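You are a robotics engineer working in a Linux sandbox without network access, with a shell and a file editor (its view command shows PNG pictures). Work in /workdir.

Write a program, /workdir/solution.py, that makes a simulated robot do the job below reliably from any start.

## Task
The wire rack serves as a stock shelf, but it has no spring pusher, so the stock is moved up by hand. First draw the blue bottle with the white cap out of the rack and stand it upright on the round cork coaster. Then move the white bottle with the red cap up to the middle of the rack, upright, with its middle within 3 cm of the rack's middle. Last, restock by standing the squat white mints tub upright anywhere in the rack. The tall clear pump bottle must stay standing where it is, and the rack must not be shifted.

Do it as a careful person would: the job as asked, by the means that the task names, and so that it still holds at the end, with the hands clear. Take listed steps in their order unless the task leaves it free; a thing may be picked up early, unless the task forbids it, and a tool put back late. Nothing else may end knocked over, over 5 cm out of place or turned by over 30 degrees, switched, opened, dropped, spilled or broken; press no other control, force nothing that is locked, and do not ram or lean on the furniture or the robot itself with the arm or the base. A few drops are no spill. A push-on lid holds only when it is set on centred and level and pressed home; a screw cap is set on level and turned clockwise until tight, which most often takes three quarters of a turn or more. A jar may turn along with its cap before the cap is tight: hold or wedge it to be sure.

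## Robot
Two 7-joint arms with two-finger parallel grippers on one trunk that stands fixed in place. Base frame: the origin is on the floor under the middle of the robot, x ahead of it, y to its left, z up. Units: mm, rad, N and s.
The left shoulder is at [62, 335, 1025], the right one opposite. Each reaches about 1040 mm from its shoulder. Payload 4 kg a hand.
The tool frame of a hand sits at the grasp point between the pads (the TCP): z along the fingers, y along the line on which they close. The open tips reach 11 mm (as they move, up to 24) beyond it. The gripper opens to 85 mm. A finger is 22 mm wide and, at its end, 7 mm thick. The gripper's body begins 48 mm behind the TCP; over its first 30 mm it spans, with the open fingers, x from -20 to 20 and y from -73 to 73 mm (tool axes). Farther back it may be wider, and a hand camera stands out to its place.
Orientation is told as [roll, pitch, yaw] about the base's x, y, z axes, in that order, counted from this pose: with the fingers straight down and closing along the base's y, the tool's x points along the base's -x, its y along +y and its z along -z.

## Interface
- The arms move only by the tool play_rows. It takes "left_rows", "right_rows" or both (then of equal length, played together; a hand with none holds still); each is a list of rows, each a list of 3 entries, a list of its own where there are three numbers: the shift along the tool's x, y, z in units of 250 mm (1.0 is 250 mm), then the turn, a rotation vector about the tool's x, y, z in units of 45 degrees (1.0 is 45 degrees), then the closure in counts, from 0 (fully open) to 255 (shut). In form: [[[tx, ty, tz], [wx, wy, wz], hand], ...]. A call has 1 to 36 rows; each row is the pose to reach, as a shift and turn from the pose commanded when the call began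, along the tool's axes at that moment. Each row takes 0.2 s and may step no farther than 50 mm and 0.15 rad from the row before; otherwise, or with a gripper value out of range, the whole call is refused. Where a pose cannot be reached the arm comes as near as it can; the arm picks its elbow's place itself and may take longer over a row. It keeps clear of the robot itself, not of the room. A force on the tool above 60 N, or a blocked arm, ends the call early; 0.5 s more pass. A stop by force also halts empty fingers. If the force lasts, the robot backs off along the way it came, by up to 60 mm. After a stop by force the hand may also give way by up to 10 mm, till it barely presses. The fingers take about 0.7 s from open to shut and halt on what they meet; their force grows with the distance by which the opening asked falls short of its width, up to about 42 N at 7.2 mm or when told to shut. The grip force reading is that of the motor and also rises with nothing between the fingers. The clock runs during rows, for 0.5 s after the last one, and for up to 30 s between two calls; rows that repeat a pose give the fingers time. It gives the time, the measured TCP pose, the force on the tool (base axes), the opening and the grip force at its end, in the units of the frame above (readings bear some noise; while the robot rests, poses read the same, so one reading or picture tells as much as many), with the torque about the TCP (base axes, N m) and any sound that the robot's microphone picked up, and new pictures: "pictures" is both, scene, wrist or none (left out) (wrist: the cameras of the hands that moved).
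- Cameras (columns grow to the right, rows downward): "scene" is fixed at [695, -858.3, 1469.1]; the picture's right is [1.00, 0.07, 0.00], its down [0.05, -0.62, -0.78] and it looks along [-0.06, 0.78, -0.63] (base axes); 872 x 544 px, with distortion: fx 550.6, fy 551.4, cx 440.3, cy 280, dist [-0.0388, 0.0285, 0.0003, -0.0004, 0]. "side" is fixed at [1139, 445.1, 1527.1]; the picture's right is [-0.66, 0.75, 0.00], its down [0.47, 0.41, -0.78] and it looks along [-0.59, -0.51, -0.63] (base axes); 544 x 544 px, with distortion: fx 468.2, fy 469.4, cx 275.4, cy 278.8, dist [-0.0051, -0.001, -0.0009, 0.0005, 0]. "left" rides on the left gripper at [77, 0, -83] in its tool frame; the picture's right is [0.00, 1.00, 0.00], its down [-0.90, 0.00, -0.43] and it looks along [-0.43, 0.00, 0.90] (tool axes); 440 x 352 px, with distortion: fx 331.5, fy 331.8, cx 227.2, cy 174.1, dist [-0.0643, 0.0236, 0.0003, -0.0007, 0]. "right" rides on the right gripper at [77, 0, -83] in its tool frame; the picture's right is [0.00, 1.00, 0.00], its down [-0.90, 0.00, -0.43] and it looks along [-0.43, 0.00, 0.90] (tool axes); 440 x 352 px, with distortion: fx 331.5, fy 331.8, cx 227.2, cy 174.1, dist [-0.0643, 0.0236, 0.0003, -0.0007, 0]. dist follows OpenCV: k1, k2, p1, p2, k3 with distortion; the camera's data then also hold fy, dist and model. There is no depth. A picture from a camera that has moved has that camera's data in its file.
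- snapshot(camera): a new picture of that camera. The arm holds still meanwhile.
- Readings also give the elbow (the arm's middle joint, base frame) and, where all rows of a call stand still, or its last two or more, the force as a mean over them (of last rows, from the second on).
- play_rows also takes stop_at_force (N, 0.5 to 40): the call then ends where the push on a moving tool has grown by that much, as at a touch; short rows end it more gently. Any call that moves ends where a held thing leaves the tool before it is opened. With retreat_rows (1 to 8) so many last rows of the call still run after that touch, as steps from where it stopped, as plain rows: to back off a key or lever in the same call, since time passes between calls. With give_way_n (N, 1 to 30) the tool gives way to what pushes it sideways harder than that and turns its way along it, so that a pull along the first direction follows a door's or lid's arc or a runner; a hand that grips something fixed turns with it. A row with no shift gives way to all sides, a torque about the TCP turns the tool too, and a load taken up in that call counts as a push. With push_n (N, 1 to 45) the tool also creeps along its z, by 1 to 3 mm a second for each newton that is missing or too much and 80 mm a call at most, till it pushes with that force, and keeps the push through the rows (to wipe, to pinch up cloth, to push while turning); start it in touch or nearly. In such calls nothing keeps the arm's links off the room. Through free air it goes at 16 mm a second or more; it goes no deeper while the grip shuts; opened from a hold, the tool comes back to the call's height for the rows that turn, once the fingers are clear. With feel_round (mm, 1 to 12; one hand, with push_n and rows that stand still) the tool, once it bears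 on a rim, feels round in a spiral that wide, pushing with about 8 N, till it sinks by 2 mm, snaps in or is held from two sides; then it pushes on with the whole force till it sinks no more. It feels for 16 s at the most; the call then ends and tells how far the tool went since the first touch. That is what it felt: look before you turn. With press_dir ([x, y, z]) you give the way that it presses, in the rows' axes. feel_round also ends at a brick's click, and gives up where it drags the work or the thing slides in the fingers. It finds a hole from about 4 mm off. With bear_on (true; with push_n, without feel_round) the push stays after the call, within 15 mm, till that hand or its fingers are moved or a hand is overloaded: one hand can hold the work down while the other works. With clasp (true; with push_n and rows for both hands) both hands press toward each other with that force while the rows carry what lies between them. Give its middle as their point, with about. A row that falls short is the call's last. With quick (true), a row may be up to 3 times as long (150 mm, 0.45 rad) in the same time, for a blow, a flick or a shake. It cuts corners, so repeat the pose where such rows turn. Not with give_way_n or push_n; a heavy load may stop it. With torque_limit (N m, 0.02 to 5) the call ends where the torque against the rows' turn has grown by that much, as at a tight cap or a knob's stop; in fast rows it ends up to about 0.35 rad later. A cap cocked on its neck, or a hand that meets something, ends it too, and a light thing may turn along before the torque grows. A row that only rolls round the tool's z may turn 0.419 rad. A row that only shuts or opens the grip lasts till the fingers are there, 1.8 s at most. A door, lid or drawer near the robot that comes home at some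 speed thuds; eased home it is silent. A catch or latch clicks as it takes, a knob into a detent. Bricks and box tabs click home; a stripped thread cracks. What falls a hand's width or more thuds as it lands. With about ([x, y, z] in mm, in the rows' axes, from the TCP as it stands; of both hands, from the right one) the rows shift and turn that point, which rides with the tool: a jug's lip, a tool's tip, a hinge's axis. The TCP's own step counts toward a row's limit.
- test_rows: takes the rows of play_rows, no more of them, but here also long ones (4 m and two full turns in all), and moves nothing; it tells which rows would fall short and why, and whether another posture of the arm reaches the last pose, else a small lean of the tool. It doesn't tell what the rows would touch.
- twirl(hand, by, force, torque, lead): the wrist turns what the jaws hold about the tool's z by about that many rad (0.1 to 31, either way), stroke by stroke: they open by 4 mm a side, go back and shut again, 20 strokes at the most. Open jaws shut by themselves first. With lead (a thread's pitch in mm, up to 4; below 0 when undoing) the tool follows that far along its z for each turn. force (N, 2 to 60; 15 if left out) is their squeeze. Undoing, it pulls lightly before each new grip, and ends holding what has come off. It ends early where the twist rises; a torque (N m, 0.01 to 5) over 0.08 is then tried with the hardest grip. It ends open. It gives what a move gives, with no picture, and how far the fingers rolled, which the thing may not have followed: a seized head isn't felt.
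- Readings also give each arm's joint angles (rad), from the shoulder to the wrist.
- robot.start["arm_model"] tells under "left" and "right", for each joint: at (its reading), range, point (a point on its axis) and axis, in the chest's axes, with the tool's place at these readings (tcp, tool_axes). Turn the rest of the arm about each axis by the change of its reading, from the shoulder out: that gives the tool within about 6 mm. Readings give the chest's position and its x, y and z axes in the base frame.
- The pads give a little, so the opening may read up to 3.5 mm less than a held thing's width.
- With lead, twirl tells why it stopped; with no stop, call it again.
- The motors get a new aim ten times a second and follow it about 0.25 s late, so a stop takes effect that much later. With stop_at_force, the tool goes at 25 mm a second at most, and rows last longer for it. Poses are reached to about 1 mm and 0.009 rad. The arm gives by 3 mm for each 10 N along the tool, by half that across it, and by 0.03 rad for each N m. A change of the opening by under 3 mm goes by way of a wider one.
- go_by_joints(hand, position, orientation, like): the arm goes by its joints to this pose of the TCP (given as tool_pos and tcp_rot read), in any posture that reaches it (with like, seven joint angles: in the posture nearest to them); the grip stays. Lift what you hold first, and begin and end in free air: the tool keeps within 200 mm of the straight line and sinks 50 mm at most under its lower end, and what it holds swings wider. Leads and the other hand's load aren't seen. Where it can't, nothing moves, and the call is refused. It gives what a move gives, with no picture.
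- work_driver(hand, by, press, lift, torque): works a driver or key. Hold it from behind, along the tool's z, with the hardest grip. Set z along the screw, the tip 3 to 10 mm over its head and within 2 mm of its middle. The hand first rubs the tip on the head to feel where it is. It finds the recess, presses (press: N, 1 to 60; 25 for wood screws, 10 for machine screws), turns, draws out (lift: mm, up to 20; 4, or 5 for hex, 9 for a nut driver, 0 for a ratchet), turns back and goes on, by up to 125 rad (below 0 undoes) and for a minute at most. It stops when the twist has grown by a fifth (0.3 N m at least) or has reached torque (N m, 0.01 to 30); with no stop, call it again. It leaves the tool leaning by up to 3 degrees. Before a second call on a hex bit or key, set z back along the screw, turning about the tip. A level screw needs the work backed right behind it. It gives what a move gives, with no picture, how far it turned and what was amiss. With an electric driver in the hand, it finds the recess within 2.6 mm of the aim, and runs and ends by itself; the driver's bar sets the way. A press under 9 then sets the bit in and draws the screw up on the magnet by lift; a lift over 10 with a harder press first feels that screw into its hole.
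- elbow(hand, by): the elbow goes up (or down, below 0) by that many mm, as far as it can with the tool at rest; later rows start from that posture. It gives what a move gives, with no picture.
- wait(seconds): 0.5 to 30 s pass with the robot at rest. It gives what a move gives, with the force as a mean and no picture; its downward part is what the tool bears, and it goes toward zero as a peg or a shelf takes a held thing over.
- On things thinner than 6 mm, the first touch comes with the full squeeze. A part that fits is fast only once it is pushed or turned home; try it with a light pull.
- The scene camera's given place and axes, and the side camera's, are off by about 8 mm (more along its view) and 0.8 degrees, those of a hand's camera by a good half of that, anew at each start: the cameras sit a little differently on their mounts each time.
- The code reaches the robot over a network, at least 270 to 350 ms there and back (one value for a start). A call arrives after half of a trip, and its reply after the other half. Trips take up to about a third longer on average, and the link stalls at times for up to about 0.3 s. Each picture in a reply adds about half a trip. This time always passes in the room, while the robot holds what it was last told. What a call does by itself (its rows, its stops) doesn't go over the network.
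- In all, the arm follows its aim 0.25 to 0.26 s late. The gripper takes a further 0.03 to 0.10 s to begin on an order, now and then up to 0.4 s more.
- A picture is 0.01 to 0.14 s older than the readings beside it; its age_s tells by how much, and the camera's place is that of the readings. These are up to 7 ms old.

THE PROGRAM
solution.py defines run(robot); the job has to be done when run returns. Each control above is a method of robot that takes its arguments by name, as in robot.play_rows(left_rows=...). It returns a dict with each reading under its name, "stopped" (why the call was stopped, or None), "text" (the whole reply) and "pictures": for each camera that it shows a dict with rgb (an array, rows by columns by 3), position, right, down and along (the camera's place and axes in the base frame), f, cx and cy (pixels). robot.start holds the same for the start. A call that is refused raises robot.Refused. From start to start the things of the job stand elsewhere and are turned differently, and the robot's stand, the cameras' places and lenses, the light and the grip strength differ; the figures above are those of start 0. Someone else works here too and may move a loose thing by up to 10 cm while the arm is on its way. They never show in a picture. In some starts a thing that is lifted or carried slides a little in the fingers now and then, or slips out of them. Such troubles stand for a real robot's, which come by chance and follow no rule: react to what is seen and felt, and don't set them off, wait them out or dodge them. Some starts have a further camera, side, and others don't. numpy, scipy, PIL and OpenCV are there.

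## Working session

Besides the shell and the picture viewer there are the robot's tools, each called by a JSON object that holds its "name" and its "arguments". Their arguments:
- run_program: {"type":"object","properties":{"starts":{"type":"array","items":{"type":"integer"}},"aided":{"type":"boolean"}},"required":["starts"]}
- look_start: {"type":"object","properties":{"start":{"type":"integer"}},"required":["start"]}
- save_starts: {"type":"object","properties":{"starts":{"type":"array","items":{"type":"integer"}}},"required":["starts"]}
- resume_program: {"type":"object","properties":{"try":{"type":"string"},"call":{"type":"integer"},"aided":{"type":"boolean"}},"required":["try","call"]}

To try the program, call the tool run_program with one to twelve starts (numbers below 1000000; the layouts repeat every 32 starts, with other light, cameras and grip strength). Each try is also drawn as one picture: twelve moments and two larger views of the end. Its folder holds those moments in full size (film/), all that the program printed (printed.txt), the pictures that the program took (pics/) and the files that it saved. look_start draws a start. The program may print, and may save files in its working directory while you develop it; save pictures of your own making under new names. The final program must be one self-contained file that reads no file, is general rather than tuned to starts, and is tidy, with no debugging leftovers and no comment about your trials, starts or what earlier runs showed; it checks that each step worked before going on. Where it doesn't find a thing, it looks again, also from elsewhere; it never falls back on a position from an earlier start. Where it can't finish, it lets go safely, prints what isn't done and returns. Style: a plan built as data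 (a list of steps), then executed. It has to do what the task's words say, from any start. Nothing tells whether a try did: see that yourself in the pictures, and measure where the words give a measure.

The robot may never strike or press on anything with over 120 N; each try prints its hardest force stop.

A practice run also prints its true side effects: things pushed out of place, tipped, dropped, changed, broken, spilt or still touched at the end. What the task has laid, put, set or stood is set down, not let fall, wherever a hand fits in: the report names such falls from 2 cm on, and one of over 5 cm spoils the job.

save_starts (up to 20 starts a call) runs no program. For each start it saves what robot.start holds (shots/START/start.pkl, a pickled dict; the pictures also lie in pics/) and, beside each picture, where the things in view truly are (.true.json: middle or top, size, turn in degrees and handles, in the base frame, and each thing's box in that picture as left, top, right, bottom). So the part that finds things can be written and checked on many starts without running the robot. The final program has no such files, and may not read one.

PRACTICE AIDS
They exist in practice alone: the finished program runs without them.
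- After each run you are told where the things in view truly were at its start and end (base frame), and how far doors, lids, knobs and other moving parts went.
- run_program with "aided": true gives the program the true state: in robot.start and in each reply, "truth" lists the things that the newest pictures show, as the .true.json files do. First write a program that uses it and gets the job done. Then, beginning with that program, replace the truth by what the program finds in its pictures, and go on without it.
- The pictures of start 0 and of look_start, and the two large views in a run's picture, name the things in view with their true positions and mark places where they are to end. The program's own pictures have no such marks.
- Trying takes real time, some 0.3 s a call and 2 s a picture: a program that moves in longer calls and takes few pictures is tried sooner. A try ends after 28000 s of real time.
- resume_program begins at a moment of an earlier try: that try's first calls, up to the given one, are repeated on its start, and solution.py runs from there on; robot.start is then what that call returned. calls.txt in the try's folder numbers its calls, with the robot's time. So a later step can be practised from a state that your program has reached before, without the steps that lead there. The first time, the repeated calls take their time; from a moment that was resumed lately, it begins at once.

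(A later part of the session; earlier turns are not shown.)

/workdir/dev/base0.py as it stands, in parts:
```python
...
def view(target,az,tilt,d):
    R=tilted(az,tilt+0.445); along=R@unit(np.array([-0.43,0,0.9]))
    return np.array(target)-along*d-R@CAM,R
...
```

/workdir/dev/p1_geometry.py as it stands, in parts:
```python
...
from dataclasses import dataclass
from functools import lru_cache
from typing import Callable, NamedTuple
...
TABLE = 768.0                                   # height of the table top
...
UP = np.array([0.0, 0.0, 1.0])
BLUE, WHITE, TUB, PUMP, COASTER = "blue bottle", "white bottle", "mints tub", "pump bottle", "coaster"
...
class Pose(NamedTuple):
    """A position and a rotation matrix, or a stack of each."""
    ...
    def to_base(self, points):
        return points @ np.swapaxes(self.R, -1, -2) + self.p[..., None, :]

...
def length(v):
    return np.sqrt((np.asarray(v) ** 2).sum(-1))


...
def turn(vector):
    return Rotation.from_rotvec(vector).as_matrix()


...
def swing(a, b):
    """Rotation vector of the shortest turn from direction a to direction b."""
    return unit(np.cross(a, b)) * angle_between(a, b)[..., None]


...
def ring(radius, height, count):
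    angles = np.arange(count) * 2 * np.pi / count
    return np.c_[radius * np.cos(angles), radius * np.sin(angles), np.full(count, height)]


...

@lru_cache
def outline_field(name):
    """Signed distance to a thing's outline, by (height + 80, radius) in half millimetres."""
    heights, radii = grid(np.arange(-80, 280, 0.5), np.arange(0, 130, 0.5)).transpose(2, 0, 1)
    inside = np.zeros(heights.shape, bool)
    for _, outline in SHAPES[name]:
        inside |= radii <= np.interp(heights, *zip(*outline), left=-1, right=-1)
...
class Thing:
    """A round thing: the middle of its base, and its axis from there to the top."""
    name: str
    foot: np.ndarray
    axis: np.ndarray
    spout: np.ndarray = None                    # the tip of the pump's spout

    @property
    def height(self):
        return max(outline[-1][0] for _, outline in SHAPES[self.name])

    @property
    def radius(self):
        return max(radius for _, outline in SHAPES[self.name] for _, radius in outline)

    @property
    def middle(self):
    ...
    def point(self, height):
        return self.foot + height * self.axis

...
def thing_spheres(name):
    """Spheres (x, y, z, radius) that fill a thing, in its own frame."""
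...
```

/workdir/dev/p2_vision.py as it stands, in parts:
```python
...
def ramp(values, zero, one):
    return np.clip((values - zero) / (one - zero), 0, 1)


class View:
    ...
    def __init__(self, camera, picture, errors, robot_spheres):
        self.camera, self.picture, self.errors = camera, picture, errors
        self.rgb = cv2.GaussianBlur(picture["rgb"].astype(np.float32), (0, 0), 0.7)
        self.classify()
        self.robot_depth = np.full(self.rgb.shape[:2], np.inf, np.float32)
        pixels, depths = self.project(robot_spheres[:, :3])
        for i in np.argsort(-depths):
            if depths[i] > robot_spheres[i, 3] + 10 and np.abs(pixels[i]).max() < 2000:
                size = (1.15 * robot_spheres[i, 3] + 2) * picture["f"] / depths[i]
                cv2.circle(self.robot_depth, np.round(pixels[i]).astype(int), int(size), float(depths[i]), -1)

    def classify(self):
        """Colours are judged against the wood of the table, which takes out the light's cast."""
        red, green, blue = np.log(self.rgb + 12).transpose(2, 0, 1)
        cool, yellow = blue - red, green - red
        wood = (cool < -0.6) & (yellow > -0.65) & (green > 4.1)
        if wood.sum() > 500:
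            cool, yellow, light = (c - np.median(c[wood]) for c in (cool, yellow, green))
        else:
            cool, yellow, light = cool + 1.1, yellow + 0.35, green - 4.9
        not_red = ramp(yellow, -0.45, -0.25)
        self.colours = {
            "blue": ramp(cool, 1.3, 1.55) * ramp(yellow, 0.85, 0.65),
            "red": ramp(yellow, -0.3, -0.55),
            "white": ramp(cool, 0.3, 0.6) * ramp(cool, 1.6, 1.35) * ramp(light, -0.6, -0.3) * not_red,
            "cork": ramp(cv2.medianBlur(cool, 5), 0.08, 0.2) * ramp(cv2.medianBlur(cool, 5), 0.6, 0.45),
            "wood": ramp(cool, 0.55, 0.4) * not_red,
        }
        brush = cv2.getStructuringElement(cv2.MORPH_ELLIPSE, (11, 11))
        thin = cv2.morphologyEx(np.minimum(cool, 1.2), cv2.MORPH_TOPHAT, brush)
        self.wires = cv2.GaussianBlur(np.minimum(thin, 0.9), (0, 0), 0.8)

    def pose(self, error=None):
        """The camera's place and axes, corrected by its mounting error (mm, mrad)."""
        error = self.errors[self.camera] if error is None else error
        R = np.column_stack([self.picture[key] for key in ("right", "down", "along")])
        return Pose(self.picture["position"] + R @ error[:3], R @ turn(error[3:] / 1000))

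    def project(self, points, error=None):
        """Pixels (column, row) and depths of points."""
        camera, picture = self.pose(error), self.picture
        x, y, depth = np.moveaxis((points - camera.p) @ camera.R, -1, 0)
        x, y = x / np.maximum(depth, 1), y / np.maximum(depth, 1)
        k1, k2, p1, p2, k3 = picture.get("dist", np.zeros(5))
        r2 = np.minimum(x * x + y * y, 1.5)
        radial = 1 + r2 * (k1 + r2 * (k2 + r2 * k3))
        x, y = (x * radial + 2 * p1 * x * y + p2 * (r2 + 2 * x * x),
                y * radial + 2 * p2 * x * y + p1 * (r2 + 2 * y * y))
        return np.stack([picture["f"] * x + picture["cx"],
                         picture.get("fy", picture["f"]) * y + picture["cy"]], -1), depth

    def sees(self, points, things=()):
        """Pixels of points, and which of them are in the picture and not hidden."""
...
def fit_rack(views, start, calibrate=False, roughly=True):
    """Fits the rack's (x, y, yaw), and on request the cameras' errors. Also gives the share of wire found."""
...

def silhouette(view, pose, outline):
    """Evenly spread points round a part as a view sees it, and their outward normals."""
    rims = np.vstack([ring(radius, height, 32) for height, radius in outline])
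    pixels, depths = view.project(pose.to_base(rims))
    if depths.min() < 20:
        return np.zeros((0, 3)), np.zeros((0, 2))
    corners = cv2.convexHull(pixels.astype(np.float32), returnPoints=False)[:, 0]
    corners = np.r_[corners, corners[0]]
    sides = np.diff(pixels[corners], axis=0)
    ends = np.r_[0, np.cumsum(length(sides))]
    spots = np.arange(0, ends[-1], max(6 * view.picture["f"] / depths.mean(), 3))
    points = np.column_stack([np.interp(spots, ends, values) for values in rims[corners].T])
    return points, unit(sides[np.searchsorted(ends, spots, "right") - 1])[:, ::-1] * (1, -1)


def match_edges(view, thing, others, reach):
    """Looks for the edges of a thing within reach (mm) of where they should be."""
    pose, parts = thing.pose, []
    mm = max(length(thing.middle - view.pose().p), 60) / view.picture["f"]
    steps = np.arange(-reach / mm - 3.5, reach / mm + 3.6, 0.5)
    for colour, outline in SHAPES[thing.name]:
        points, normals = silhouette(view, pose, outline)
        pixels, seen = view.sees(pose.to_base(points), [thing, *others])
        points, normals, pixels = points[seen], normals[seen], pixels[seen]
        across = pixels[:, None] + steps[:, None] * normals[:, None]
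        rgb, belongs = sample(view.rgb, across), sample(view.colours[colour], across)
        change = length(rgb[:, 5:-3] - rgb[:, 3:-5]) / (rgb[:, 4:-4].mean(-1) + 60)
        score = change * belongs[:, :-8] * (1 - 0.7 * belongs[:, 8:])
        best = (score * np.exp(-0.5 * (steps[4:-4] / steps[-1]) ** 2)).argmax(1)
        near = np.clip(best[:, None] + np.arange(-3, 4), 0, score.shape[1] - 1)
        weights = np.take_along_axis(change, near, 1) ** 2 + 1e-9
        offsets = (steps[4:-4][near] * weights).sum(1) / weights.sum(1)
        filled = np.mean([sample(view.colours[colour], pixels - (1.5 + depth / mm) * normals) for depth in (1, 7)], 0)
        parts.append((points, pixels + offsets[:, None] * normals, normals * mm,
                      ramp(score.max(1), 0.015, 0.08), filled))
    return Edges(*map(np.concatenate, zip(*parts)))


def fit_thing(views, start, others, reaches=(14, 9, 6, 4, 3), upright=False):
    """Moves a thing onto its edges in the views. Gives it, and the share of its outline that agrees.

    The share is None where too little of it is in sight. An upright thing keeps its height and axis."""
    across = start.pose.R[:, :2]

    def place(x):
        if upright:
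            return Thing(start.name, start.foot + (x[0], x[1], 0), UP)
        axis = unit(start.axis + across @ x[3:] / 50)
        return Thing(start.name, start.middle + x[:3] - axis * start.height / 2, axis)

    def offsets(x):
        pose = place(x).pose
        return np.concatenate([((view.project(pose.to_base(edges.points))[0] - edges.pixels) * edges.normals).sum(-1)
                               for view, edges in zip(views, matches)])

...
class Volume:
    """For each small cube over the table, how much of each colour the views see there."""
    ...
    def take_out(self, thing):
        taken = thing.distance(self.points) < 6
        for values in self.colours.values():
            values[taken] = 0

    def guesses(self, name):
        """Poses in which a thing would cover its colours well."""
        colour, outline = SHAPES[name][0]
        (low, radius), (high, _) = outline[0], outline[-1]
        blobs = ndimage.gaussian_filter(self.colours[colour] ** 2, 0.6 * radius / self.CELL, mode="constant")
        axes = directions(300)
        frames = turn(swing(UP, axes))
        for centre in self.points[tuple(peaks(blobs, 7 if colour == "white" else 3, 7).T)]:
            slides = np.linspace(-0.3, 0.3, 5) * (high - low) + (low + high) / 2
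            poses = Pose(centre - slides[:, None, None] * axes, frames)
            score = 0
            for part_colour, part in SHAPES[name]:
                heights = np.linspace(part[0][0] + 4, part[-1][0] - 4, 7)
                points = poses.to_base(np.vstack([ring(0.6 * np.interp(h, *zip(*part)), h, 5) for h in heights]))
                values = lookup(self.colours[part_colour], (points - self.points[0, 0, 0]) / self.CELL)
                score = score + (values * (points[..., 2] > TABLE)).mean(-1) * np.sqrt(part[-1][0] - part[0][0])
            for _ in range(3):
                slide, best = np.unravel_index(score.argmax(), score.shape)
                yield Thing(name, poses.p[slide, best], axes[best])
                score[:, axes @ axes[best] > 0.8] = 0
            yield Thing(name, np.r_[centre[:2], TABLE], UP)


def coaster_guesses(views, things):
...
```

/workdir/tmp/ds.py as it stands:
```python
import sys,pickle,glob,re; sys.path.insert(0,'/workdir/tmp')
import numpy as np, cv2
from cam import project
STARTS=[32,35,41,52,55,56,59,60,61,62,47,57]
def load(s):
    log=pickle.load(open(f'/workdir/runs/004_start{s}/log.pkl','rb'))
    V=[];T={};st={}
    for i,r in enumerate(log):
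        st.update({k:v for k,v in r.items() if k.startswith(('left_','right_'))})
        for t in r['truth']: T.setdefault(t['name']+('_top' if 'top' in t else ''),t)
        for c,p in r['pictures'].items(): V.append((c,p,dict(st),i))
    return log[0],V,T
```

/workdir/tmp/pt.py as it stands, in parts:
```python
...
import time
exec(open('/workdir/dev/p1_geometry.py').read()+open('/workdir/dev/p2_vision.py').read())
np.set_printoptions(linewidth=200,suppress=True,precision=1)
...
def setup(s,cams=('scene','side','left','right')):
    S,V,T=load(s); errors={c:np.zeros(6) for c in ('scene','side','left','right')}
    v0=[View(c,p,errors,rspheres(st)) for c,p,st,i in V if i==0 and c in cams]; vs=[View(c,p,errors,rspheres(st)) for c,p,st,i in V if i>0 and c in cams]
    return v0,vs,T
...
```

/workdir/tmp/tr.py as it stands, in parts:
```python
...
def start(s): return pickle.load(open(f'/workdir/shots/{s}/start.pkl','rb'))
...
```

View /workdir/tmp/p61.png

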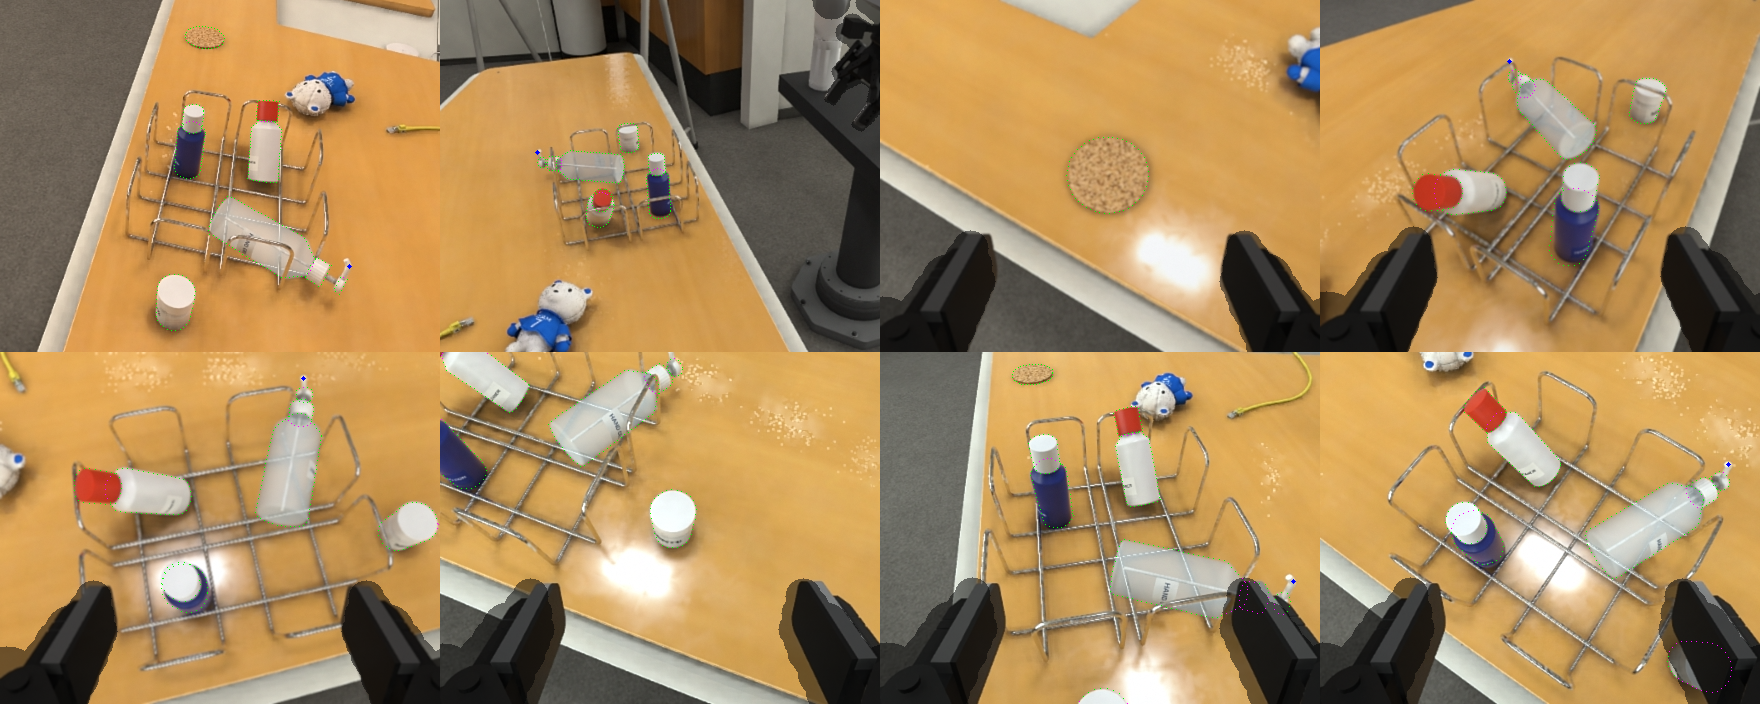

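```bash
cd /workdir; python3 - <<'E'
import re
p='dev/p2_vision.py'; s=open(p).read()
s=s.replace('''"blue": ramp(cool, 1.3, 1.55) * ramp(yellow, 0.85, 0.65),''','''"blue": ramp(cool - yellow, 0.6, 0.78) * ramp(light, -0.15, -0.4) * ramp(yellow, 0.75, 0.55),''')
s=s.replace('''ramp(cool, 0.3, 0.6) * ramp(cool, 1.6, 1.35) * ramp(light, -0.6, -0.3) * not_red''','''ramp(cool, 0.3, 0.55) * ramp(cool - yellow, 0.95, 0.75) * ramp(light, -0.65, -0.35) * not_red''')
s=s.replace('''        self.camera, self.picture, self.errors = camera, picture, errors
''','''        self.camera, self.picture, self.errors = camera, picture, errors
        self.axes = np.column_stack([picture[key] for key in ("right", "down", "along")])
''')
s=s.replace('''        R = np.column_stack([self.picture[key] for key in ("right", "down", "along")])
        return Pose(self.picture["position"] + R @ error[:3], R @ turn(error[3:] / 1000))''','''        return Pose(self.picture["position"] + self.axes @ error[:3], self.axes @ cv2.Rodrigues(error[3:] / 1000)[0])''')
s=s.replace('''        x, y, depth = np.moveaxis((points - camera.p) @ camera.R, -1, 0)
        x, y = x / np.maximum(depth, 1), y / np.maximum(depth, 1)
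''','''        local = (points - camera.p) @ camera.R
        depth = np.maximum(local[..., 2], 1)
        x, y = local[..., 0] / depth, local[..., 1] / depth
''')
s=s.replace('''        change = length(rgb[:, 5:-3] - rgb[:, 3:-5]) / (rgb[:, 4:-4].mean(-1) + 60)''','''        change = length(rgb[:, 5:-3] - rgb[:, 3:-5]) / 170''')
s=s.replace('''    rims = np.vstack([ring(radius, height, 32) for height, radius in outline])
''','''    rims = rim_points(outline)
''')
s=s.replace('''def silhouette(''','''@lru_cache
def rim_points(outline):
    return np.vstack([ring(radius, height, 32) for height, radius in outline])


def silhouette(''')
s=s.replace('''    across = start.pose.R[:, :2]
''','''    across = start.pose.R[:, :2]
    views = [view for view in views if view.sees(start.pose.to_base(thing_spheres(start.name)[::6, :3]))[1].any()]
    if not views:
        return start, None
''')
s=s.replace('''            for _ in range(3):
                slide, best = np.unravel_index(score.argmax(), score.shape)
                yield Thing(name, poses.p[slide, best], axes[best])
                score[:, axes @ axes[best] > 0.8] = 0
            yield Thing(name, np.r_[centre[:2], TABLE], UP)
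''','''            for _ in range(3):
                slide, best = np.unravel_index(score.argmax(), score.shape)
                guesses.append((score.max(), Thing(name, poses.p[slide, best], axes[best])))
                score[:, axes @ axes[best] > 0.85] = 0
            guesses.append((guesses[-3][0], Thing(name, np.r_[centre[:2], TABLE], UP)))
        return [thing for score, thing in guesses if score > 0.6 * max(score for score, _ in guesses)]
''').replace('''        frames = turn(swing(UP, axes))
''','''        frames, guesses = turn(swing(UP, axes)), []
''')
open(p,'w').write(s)
p='dev/p1_geometry.py'; s=open(p).read()
s=s.replace("from functools import lru_cache","from functools import cached_property, lru_cache").replace('''    @property
    def pose''','''    @cached_property
    def pose''').replace('''    @property
    def height''','''    @cached_property
    def height''')
open(p,'w').write(s)
E
cd tmp; cat > x.py <<'E'
from pt import *
v0,vs,T=setup(59); r,tt=pickle.load(open(f'w59.pkl','rb')); fit_rack(vs,r,True)
th={n:Thing(n,*a) for n,a in tt.items()}; vol=Volume(vs); o=[th[BLUE],th[WHITE]]
for t in o: vol.take_out(t)
for g in vol.guesses(PUMP):
    t,s=fit_thing(vs,g,o,(16,8)); print(g.point(80),g.axis*10,'->',t.point(80),t.axis*10,s)
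E
python3 x.py; python3 pt.py 32 35 55 61 47| sed 's/array//g'
```

```text
[924.2  21.8 816. ] [-2.2 -7.4  6.4] -> [920.1  13.2 826.8] [-1.9 -7.5  6.4] 0.2961021811922918
[918.  -32.3 838.1] [ 0.5  9.7 -2.4] -> [915.1 -14.5 844.9] [ 1.4  9.3 -3.4] 0.1439770836294701
[918.3   7.4 831.6] [-4.3 -1.4  8.9] -> [917.3   6.  829.8] [-4.3 -1.4  8.9] 0.11093866968632005
[920.   8. 848.] [ 0.  0. 10.] -> [915.8   4.3 848.9] [-0.5 -0.7 10. ] 0.10075772384812749
[1049.3  459.   789.7] [-4.2 -8.4  3.4] -> [1048.2  453.4  791.7] [-4.8 -8.2  3.2] 0.12853335755328452
[1023.   445.5  847.8] [-1.8  4.3  8.8] -> [1024.1  445.8  850.3] [-1.7  4.1  8.9] 0.15538268416431428
[1021.6  385.7  816.5] [ 2.5  9.2 -3. ] -> [1020.1  388.4  811.7] [ 2.5  9.4 -2.2] 0.07157751043118296
[1032.  424.  848.] [ 0.  0. 10.] -> [1032.9  424.7  864.5] [0.7 0.7 9.9] 0.11883892814762356
[663.6 639.1 795.6] [-0.1 -9.9 -1.7] -> [656.5 650.  788.5] [ 1.2 -9.7 -2.1] 0.1426051970343697
[663.1 669.8 808.6] [ 0.5  9.7 -2.4] -> [656.  681.  788.5] [0.9 9.9 1.5] 0.18569348507753716
[666.7 663.2 813.8] [ 1.  -9.3  3.7] -> [658.6 671.3 802.4] [ 0.9 -9.4  3.4] 0.14498282280355
[664. 688. 848.] [ 0.  0. 10.] -> [659.7 687.  852.6] [ 0.8 -0.3 10. ] 0.10676050943284356
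[991.1 834.7 793.4] [-0.3  9.9 -1. ] -> [990.3 847.5 798.8] [-1.1  9.9 -1.2] 0.17022916395967685
[994.4 849.4 793.1] [ -0.6 -10.    0.7] -> [996.6 858.2 793.5] [-0.8 -9.9  1. ] 0.2453077833109203
[990.4 805.2 798.3] [-4.  -7.1  5.8] -> [1001.8  816.6  792.9] [-3.4 -7.6  5.5] 0.23340208539898402
[992. 808. 848.] [ 0.  0. 10.] -> [987.6 811.8 850.9] [-2.3 -0.6  9.7] 0.1706103845017611
[671.6 207.1 803.6] [-0.1 -9.9 -1.7] -> [662.5 221.1 796.5] [ 1.1 -9.9 -1.4] 0.12349290470809816
[671.1 237.8 816.6] [ 0.5  9.7 -2.4] -> [664.6 236.4 806.6] [ 1.5  9.9 -0.2] 0.10327407938832721
[676.9 210.1 830.1] [ 1.  -9.3  3.7] -> [668.8 214.6 830.7] [ 1.5 -9.5  2.8] 0.11672921594568267
[672. 256. 848.] [ 0.  0. 10.] -> [667.1 257.9 856.1] [ 1.4 -0.   9.9] 0.07713133644575532
[664.3 572.  803.9] [  0.7 -10.   -0.2] -> [660.9 580.3 797.2] [ 0.8 -9.8 -1.7] 0.10202784470927709
[664.2 579.9 803. ] [ 0.5  9.7 -2.4] -> [655.6 574.9 784.1] [1.3 9.9 0.1] 0.09530016784538825
[667.1 621.7 823. ] [0.6 9.2 3.8] -> [657.1 632.  800.6] [1.1 8.6 4.9] 0.1599027990722418
[664. 576. 848.] [ 0.  0. 10.] -> [656.5 570.7 852.3] [ 0.3 -0.4 10. ] 0.07492709570806198
32 rack [-3.  0.] [1. 4.] [-1.   0.4] -1.3 0.75 t 3.4 13.9 | blue (([-0.8, -0.2,  0.3]), 0) 0.73; whit (([-0.8, -0.3, -0.9]), 0) 0.66; pump (([-0.7, -0.6,  2.2]), 0) 0.63; mint (([-0.7, -0.3, -0.6]), 2) 0.85; coas (([-2.1, -1.1,  0. ]), 0) 0.5; 
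35 rack [4. 1.] [ 4. -3.] [-1.   0.2] -1.3 0.65 t 3.3 13.0 | blue (([-1.3,  0.2, -1.1]), 0) 0.83; whit (([-0.7,  0.3, -0.9]), 0) 0.79; pump (([0.1, 0.9, 1.7]), 0) 0.66; mint (([-0.5, -0.3, -0.3]), 2) 0.9; coas (([-2.2,  0.9,  0. ]), 0) 0.55; 
55 rack [5. 5.] [1. 5.] [-0.1 -0.1] -1.3 0.7 t 3.1 12.5 | blue (([-0.3,  1.2, -0.3]), 0) 0.78; whit (([0.5, 0.4, 0.1]), 0) 0.74; pump (([0.6, 0.5, 1.9]), 0) 0.61; mint (([-0. , -0.5, -0.9]), 1) 0.77; coas (([-2.2, -0.1,  0. ]), 0) 0.44; 
61 rack [-2.  5.] [6. 1.] [-0.7 -1. ] -1.4 0.6 t 3.3 10.4 | blue (([-1. ,  0.1, -0.1]), 1) 0.73; whit (([ 0.4, -0.6, -1. ]), 0) 0.82; pump (([ 0. , -1.1, -0.4]), 0) 0.78; mint (([-0.6, -0.3,  0. ]), 1) 0.85; coas (([ 1.5, -0.4,  0. ]), 0) 0.4; 
47 rack [9. 3.] [ 5. -1.] [-1.4 -0.7] -1.5 0.85 t 3.0 12.6 | blue (([-1.1, -0.5, -0.3]), 1) 0.76; whit (([-0.1, -1.3,  0.1]), 0) 0.64; pump (([ 0.1, -1.6,  1.7]), 0) 0.76; mint (([-1.1, -1.1, -0.4]), 1) 0.76; coas (([ 0.6, -1.2,  0. ]), 0) 0.43; 
```

```bash
cd /workdir && ls -la . dev tmp runs | head -120 && cat dev/p1_geometry.py
```

```text
.:
total 36
drwxr-xr-x  8 agent agent 4096 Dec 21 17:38 .
drwxr-xr-x 22 root  root  4096 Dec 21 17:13 ..
drwxr-xr-x  2 agent agent 4096 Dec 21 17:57 dev
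drwxr-xr-x  2 agent agent 4096 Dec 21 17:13 pics
drwxr-xr-x 15 agent agent 4096 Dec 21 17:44 runs
drwxr-xr-x 34 agent agent 4096 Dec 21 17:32 shots
-rw-r--r--  1 agent agent 3576 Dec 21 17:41 solution.py
drwxr-xr-x  3 agent agent 4096 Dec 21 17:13 start0
drwxr-xr-x  2 agent agent 4096 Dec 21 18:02 tmp

dev:
total 52
drwxr-xr-x 2 agent agent  4096 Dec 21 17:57 .
drwxr-xr-x 8 agent agent  4096 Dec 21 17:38 ..
-rw-r--r-- 1 agent agent  2683 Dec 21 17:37 base0.py
-rw-r--r-- 1 agent agent  1672 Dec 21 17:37 e1.py
-rw-r--r-- 1 agent agent   893 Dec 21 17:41 e2.py
-rw-r--r-- 1 agent agent 10461 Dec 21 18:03 p1_geometry.py
-rw-r--r-- 1 agent agent 18429 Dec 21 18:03 p2_vision.py

runs:
total 60
drwxr-xr-x 15 agent agent 4096 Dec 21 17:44 .
drwxr-xr-x  8 agent agent 4096 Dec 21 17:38 ..
drwxr-xr-x  4 agent agent 4096 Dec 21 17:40 003_start5
drwxr-xr-x  4 agent agent 4096 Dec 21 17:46 004_start32
drwxr-xr-x  4 agent agent 4096 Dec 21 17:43 004_start35
drwxr-xr-x  4 agent agent 4096 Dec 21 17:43 004_start41
drwxr-xr-x  4 agent agent 4096 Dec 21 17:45 004_start47
drwxr-xr-x  4 agent agent 4096 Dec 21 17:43 004_start52
drwxr-xr-x  4 agent agent 4096 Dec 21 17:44 004_start55
drwxr-xr-x  4 agent agent 4096 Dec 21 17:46 004_start56
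drwxr-xr-x  4 agent agent 4096 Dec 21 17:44 004_start57
drwxr-xr-x  4 agent agent 4096 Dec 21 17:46 004_start59
drwxr-xr-x  4 agent agent 4096 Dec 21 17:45 004_start60
drwxr-xr-x  4 agent agent 4096 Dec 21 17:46 004_start61
drwxr-xr-x  4 agent agent 4096 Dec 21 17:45 004_start62

tmp:
total 34008
drwxr-xr-x 2 agent agent    4096 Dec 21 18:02 .
drwxr-xr-x 8 agent agent    4096 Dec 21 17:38 ..
-rw-r--r-- 1 agent agent 1400407 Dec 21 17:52 a.png
-rw-r--r-- 1 agent agent 1506713 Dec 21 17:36 b.png
-rw-r--r-- 1 agent agent     366 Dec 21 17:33 cam.py
-rw-r--r-- 1 agent agent     770 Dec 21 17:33 crops.py
-rw-r--r-- 1 agent agent     547 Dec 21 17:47 ds.py
-rw-r--r-- 1 agent agent    3417 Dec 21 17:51 fitrack.py
-rw-r--r-- 1 agent agent 2271256 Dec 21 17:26 m0.png
-rw-r--r-- 1 agent agent 2300156 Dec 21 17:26 m12.png
-rw-r--r-- 1 agent agent 2294032 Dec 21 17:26 m16.png
-rw-r--r-- 1 agent agent 2355625 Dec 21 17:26 m4.png
-rw-r--r-- 1 agent agent 2310973 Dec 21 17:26 m8.png
-rw-r--r-- 1 agent agent 1653024 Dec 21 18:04 p32.png
-rw-r--r-- 1 agent agent 1692089 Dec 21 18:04 p35.png
-rw-r--r-- 1 agent agent 1686936 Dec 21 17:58 p41.png
-rw-r--r-- 1 agent agent 1668095 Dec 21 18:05 p47.png
-rw-r--r-- 1 agent agent 1657328 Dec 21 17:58 p52.png
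-rw-r--r-- 1 agent agent 1663151 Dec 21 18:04 p55.png
-rw-r--r-- 1 agent agent 1660065 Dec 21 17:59 p56.png
-rw-r--r-- 1 agent agent 1674008 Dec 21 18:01 p57.png
-rw-r--r-- 1 agent agent 1655944 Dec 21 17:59 p59.png
-rw-r--r-- 1 agent agent 1722465 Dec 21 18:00 p60.png
-rw-r--r-- 1 agent agent 1751301 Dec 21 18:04 p61.png
-rw-r--r-- 1 agent agent 1729571 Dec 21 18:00 p62.png
-rw-r--r-- 1 agent agent   36347 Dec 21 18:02 prof
-rw-r--r-- 1 agent agent    2977 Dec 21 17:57 pt.py
-rw-r--r-- 1 agent agent     871 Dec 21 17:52 rackfit.pkl
-rw-r--r-- 1 agent agent     867 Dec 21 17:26 tr.py
-rw-r--r-- 1 agent agent     851 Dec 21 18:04 w32.pkl
-rw-r--r-- 1 agent agent     851 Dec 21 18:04 w35.pkl
-rw-r--r-- 1 agent agent     851 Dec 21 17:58 w41.pkl
-rw-r--r-- 1 agent agent     851 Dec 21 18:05 w47.pkl
-rw-r--r-- 1 agent agent     851 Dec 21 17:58 w52.pkl
-rw-r--r-- 1 agent agent     851 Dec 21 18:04 w55.pkl
-rw-r--r-- 1 agent agent     851 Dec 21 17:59 w56.pkl
-rw-r--r-- 1 agent agent     851 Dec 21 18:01 w57.pkl
-rw-r--r-- 1 agent agent     851 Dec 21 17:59 w59.pkl
-rw-r--r-- 1 agent agent     851 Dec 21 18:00 w60.pkl
-rw-r--r-- 1 agent agent     851 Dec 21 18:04 w61.pkl
-rw-r--r-- 1 agent agent     851 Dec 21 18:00 w62.pkl
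-rw-r--r-- 1 agent agent     326 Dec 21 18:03 x.py
"""Moves up the stock in a wire rack: bottle out, bottle up to the middle, tub in.

The rack and the things are found by fitting their shapes to pictures from several
sides; the rack's wires also serve to calibrate the cameras. Grasps and paths are
searched against these shapes. Units: mm, rad, N; base frame unless said otherwise.
"""
import itertools
from dataclasses import dataclass
from functools import cached_property, lru_cache
from typing import Callable, NamedTuple

import cv2
import numpy as np
from scipy import ndimage
from scipy.optimize import least_squares
from scipy.spatial.transform import Rotation

# ---------------------------------------------------------------- the workplace

TABLE = 768.0                                   # height of the table top
AREA = ((480, 1200), (-760, 920))               # the part of it that is searched
UP = np.array([0.0, 0.0, 1.0])

BLUE, WHITE, TUB, PUMP, COASTER = "blue bottle", "white bottle", "mints tub", "pump bottle", "coaster"

# Each thing is a stack of convex, round parts: (colour, outline as (height, radius) pairs).
# It is searched for by its first part.
SHAPES = {
    BLUE: (("blue", ((0, 24), (93, 24), (106, 13))), ("white", ((106, 17), (142, 17)))),
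    WHITE: (("red", ((106, 18.5), (142, 18.5))), ("white", ((0, 26), (93, 26), (106, 14)))),
    PUMP: (("white", ((0, 34), (124, 34), (152, 14))), ("white", ((152, 17), (174, 17))),
           ("white", ((192, 12), (200, 12)))),
    TUB: (("white", ((0, 24), (43, 25.5), (61, 25.5))),),
    COASTER: (("cork", ((0, 50), (6, 50))),),
}

# The rack in its own frame: rails along y lie on cross wires along x, and each pair of
# wires is bent up into a loop at both ends. Things stand on the two middle rails, or on
# the table in the gaps.
RAILS, CROSS_WIRES = (12, 98.5), (32, 118)
RACK_HALF = (143, 160)
RAIL_TOP, LOOP_TOP, WIRE = 10, 108, 2.5

# ---------------------------------------------------------------- the robot

SIDES = {"left": 1, "right": -1}
UPPER_ARM, FOREARM, WRIST_TO_TCP = 421, 314, 310
HAND_CAMERA = np.array([77.0, 0.0, -83.0])
CAMERA_PITCH = 0.445                            # between the tool's z and its camera's view
FULL_OPENING, SHUT = 85.0, 255


# ---------------------------------------------------------------- geometry

class Pose(NamedTuple):
    """A position and a rotation matrix, or a stack of each."""
    p: np.ndarray
    R: np.ndarray

    def to_base(self, points):
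        return points @ np.swapaxes(self.R, -1, -2) + self.p[..., None, :]

    def shifted(self, by):
        return Pose(self.p + by, self.R)

    def at(self, index):
        return Pose(self.p[index], self.R[index])


def stack(poses):
    return Pose(np.array([pose.p for pose in poses]), np.array([pose.R for pose in poses]))


def length(v):
    return np.sqrt((np.asarray(v) ** 2).sum(-1))


def unit(v):
    return v / np.maximum(length(v), 1e-9)[..., None]


def turn(vector):
    return Rotation.from_rotvec(vector).as_matrix()


def about(axis, angle):
    """Rotation about x, y or z (0, 1, 2) by an angle or an array of them."""
    return turn(np.multiply.outer(angle, np.eye(3)[axis]))


def angle_between(a, b):
    return np.arccos(np.clip((unit(a) * unit(b)).sum(-1), -1, 1))


def swing(a, b):
    """Rotation vector of the shortest turn from direction a to direction b."""
    return unit(np.cross(a, b)) * angle_between(a, b)[..., None]


def heading(v):
    return np.arctan2(v[..., 1], v[..., 0])


def wrap(angle):
    return (angle + np.pi) % (2 * np.pi) - np.pi


def line(a, b, spacing):
    return np.linspace(a, b, int(np.ceil(length(np.subtract(b, a)) / spacing)) + 1)


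def ring(radius, height, count):
    angles = np.arange(count) * 2 * np.pi / count
    return np.c_[radius * np.cos(angles), radius * np.sin(angles), np.full(count, height)]


def grid(*axes):
    return np.stack(np.meshgrid(*axes, indexing="ij"), -1)


def segment_distance(points, a, b):
    a, ab = np.asarray(a), np.subtract(b, a)
    along = np.clip((points - a) @ ab / (ab @ ab), 0, 1)
    return length(points - a - along[..., None] * ab)


def lookup(table, indices):
    """Interpolated values of an array at fractional indices (last axis)."""
    return ndimage.map_coordinates(table, np.moveaxis(indices, -1, 0), order=1, mode="nearest")


@lru_cache
def outline_field(name):
    """Signed distance to a thing's outline, by (height + 80, radius) in half millimetres."""
    heights, radii = grid(np.arange(-80, 280, 0.5), np.arange(0, 130, 0.5)).transpose(2, 0, 1)
    inside = np.zeros(heights.shape, bool)
    for _, outline in SHAPES[name]:
        inside |= radii <= np.interp(heights, *zip(*outline), left=-1, right=-1)
    return (ndimage.distance_transform_edt(~inside) - ndimage.distance_transform_edt(inside)) / 2


@dataclass
class Thing:
    """A round thing: the middle of its base, and its axis from there to the top."""
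    name: str
    foot: np.ndarray
    axis: np.ndarray
    spout: np.ndarray = None                    # the tip of the pump's spout

    @cached_property
    def height(self):
        return max(outline[-1][0] for _, outline in SHAPES[self.name])

    @property
    def radius(self):
        return max(radius for _, outline in SHAPES[self.name] for _, radius in outline)

    @property
    def middle(self):
        return self.point(self.height / 2)

    @property
    def tilt(self):
        return angle_between(self.axis, UP)

    @cached_property
    def pose(self):
        return Pose(self.foot, turn(swing(UP, self.axis)))

    def point(self, height):
        return self.foot + height * self.axis

    def carried(self, source, target):
        """The thing as it is once a hand that holds it has gone from one pose to another."""
        R = target.R @ source.R.T
        return Thing(self.name, target.p + R @ (self.foot - source.p), R @ self.axis)

    def gap_to(self, other):
        return max(length(self.point(h) - other.point(h)) for h in (0, self.height))

    def distance(self, points):
        offset = points - self.foot
        height = offset @ self.axis
        radius = np.sqrt(np.maximum((offset ** 2).sum(-1) - height ** 2, 0))
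        field = outline_field(self.name)
        distance = field[np.clip(2 * height + 160.5, 0, len(field) - 1).astype(int),
                         np.minimum(2 * radius + 0.5, field.shape[1] - 1).astype(int)]
        if self.spout is not None:
            distance = np.minimum(distance, segment_distance(points, self.point(self.height - 5), self.spout) - 6)
        return distance


@lru_cache
def thing_spheres(name):
    """Spheres (x, y, z, radius) that fill a thing, in its own frame."""
    centres = []
    for _, outline in SHAPES[name]:
        (low, _), (high, _) = outline[0], outline[-1]
        centres.append(line((0, 0, low + 5), (0, 0, high - 5), 7))
        centres += [ring(radius - 4, np.clip(height, low + 4, high - 4), 14) for height, radius in outline]
        centres.append(ring(outline[0][1] / 2, low + 6, 7))
    centres = np.vstack(centres)
    return np.c_[centres, -Thing(name, np.zeros(3), UP).distance(centres)]


def rack_wires():
    """The straight pieces of wire in one quarter of the rack."""
    (x, y), top, bend = RACK_HALF, LOOP_TOP, 13
    (x1, x2), (y1, y2), rail = RAILS, CROSS_WIRES, RAIL_TOP - WIRE
    lengthwise = [(x1, 0, rail), (x1, y, rail), (x1, y, top - bend), (x1 + bend, y, top),
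                  (x2 - bend, y, top), (x2, y, top - bend), (x2, y, rail), (x2, 0, rail)]
    crosswise = [(0, y1, 3.5), (x, y1, 3.5), (x, y1, top - bend), (x, y1 + bend, top),
                 (x, y2 - bend, top), (x, y2, top - bend), (x, y2, 3.5), (0, y2, 3.5)]
    return [piece for path in (lengthwise, crosswise) for piece in zip(path, path[1:])]


@lru_cache
def rack_field():
    """Distance to the wires in one quarter of the rack, every 2.5 mm."""
    points = grid(np.arange(0, 225, 2.5), np.arange(0, 240, 2.5), np.arange(0, 190, 2.5))
    return np.min([segment_distance(points, a, b) for a, b in rack_wires()], axis=0) - WIRE


@lru_cache
def rack_marks():
    """Points on the level wires, which show clearly in pictures, and the wires' directions."""
    points, directions = [], []
    for (a, b), mirror in itertools.product(rack_wires(), itertools.product((1, -1), (1, -1), (1,))):
        if a[2] == b[2]:
            points.append(line(a, b, 9)[1:-1] * mirror)
            directions.append(np.tile(unit(np.subtract(b, a) * mirror), (len(points[-1]), 1)))
    return np.vstack(points), np.vstack(directions)


def rack_pose(x, y, yaw):
    return Pose(np.array([x, y, TABLE]), about(2, yaw))


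def rack_distance(rack, points):
    return lookup(rack_field(), np.abs((points - rack.p) @ rack.R) / 2.5)


@lru_cache
def finger_spheres(opening):
    """Spheres (x, y, z, radius) that fill both fingers and their links, in the tool frame."""
    y = opening / 2 + 7.8
    z = -74 + np.sqrt(57.2 ** 2 - (y - 12.7) ** 2)
    knuckle, crank = (y + 17.3, z - 6.5), (59, z - 56)
    bars = (((y - 4.1, z + 27), (y - 4.1, z + 38), 11, 3.7),    # from, to, half width, radius
            ((y - 2.3, z + 5), (y - 2.3, z + 24), 11, 5.5),
            ((y + 1, z), knuckle, 14, 6.5), (knuckle, crank, 14, 7),
            (crank, (32, -81), 7, 7), ((y, z - 2), (14, -72), 19.5, 6))
    return np.array([(x, side * y, z, radius)
                     for a, b, half, radius in bars for y, z in line(a, b, 1.6 * radius) for side in (1, -1)
                     for x in line(radius - half, half - radius, 2.3 * radius)])


@lru_cache
def hand_spheres(opening):
    """The same for the whole hand, with its camera and the wrist."""
    blocks = (((-20, -26, -90), (20, 26, -48), 11),             # low corner, high corner, radius
              ((-55, -16, -122), (-30, 16, -79), 9),
              ((60, -15, -116), (98, 15, -79), 11),
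              ((30, -47, -160), (80, 47, -127), 15))
    spheres = [finger_spheres(opening), np.c_[ring(26, -101, 12), np.full(12, 12)]]
    for low, high, radius in blocks:
        centres = grid(*(line(a + radius, b - radius, 1.6 * radius) for a, b in zip(low, high))).reshape(-1, 3)
        spheres.append(np.c_[centres, np.full(len(centres), radius)])
    spheres.append([(0, 0, z, np.interp(z, (-310, -230), (54, 39))) for z in line(-125, -WRIST_TO_TCP, 20)])
    return np.vstack(spheres)


def shoulder(hand):
    return np.array([62.0, 335.0 * SIDES[hand], 1025.0])


def wrist(pose):
    return pose.p - WRIST_TO_TCP * pose.R[..., 2]
```

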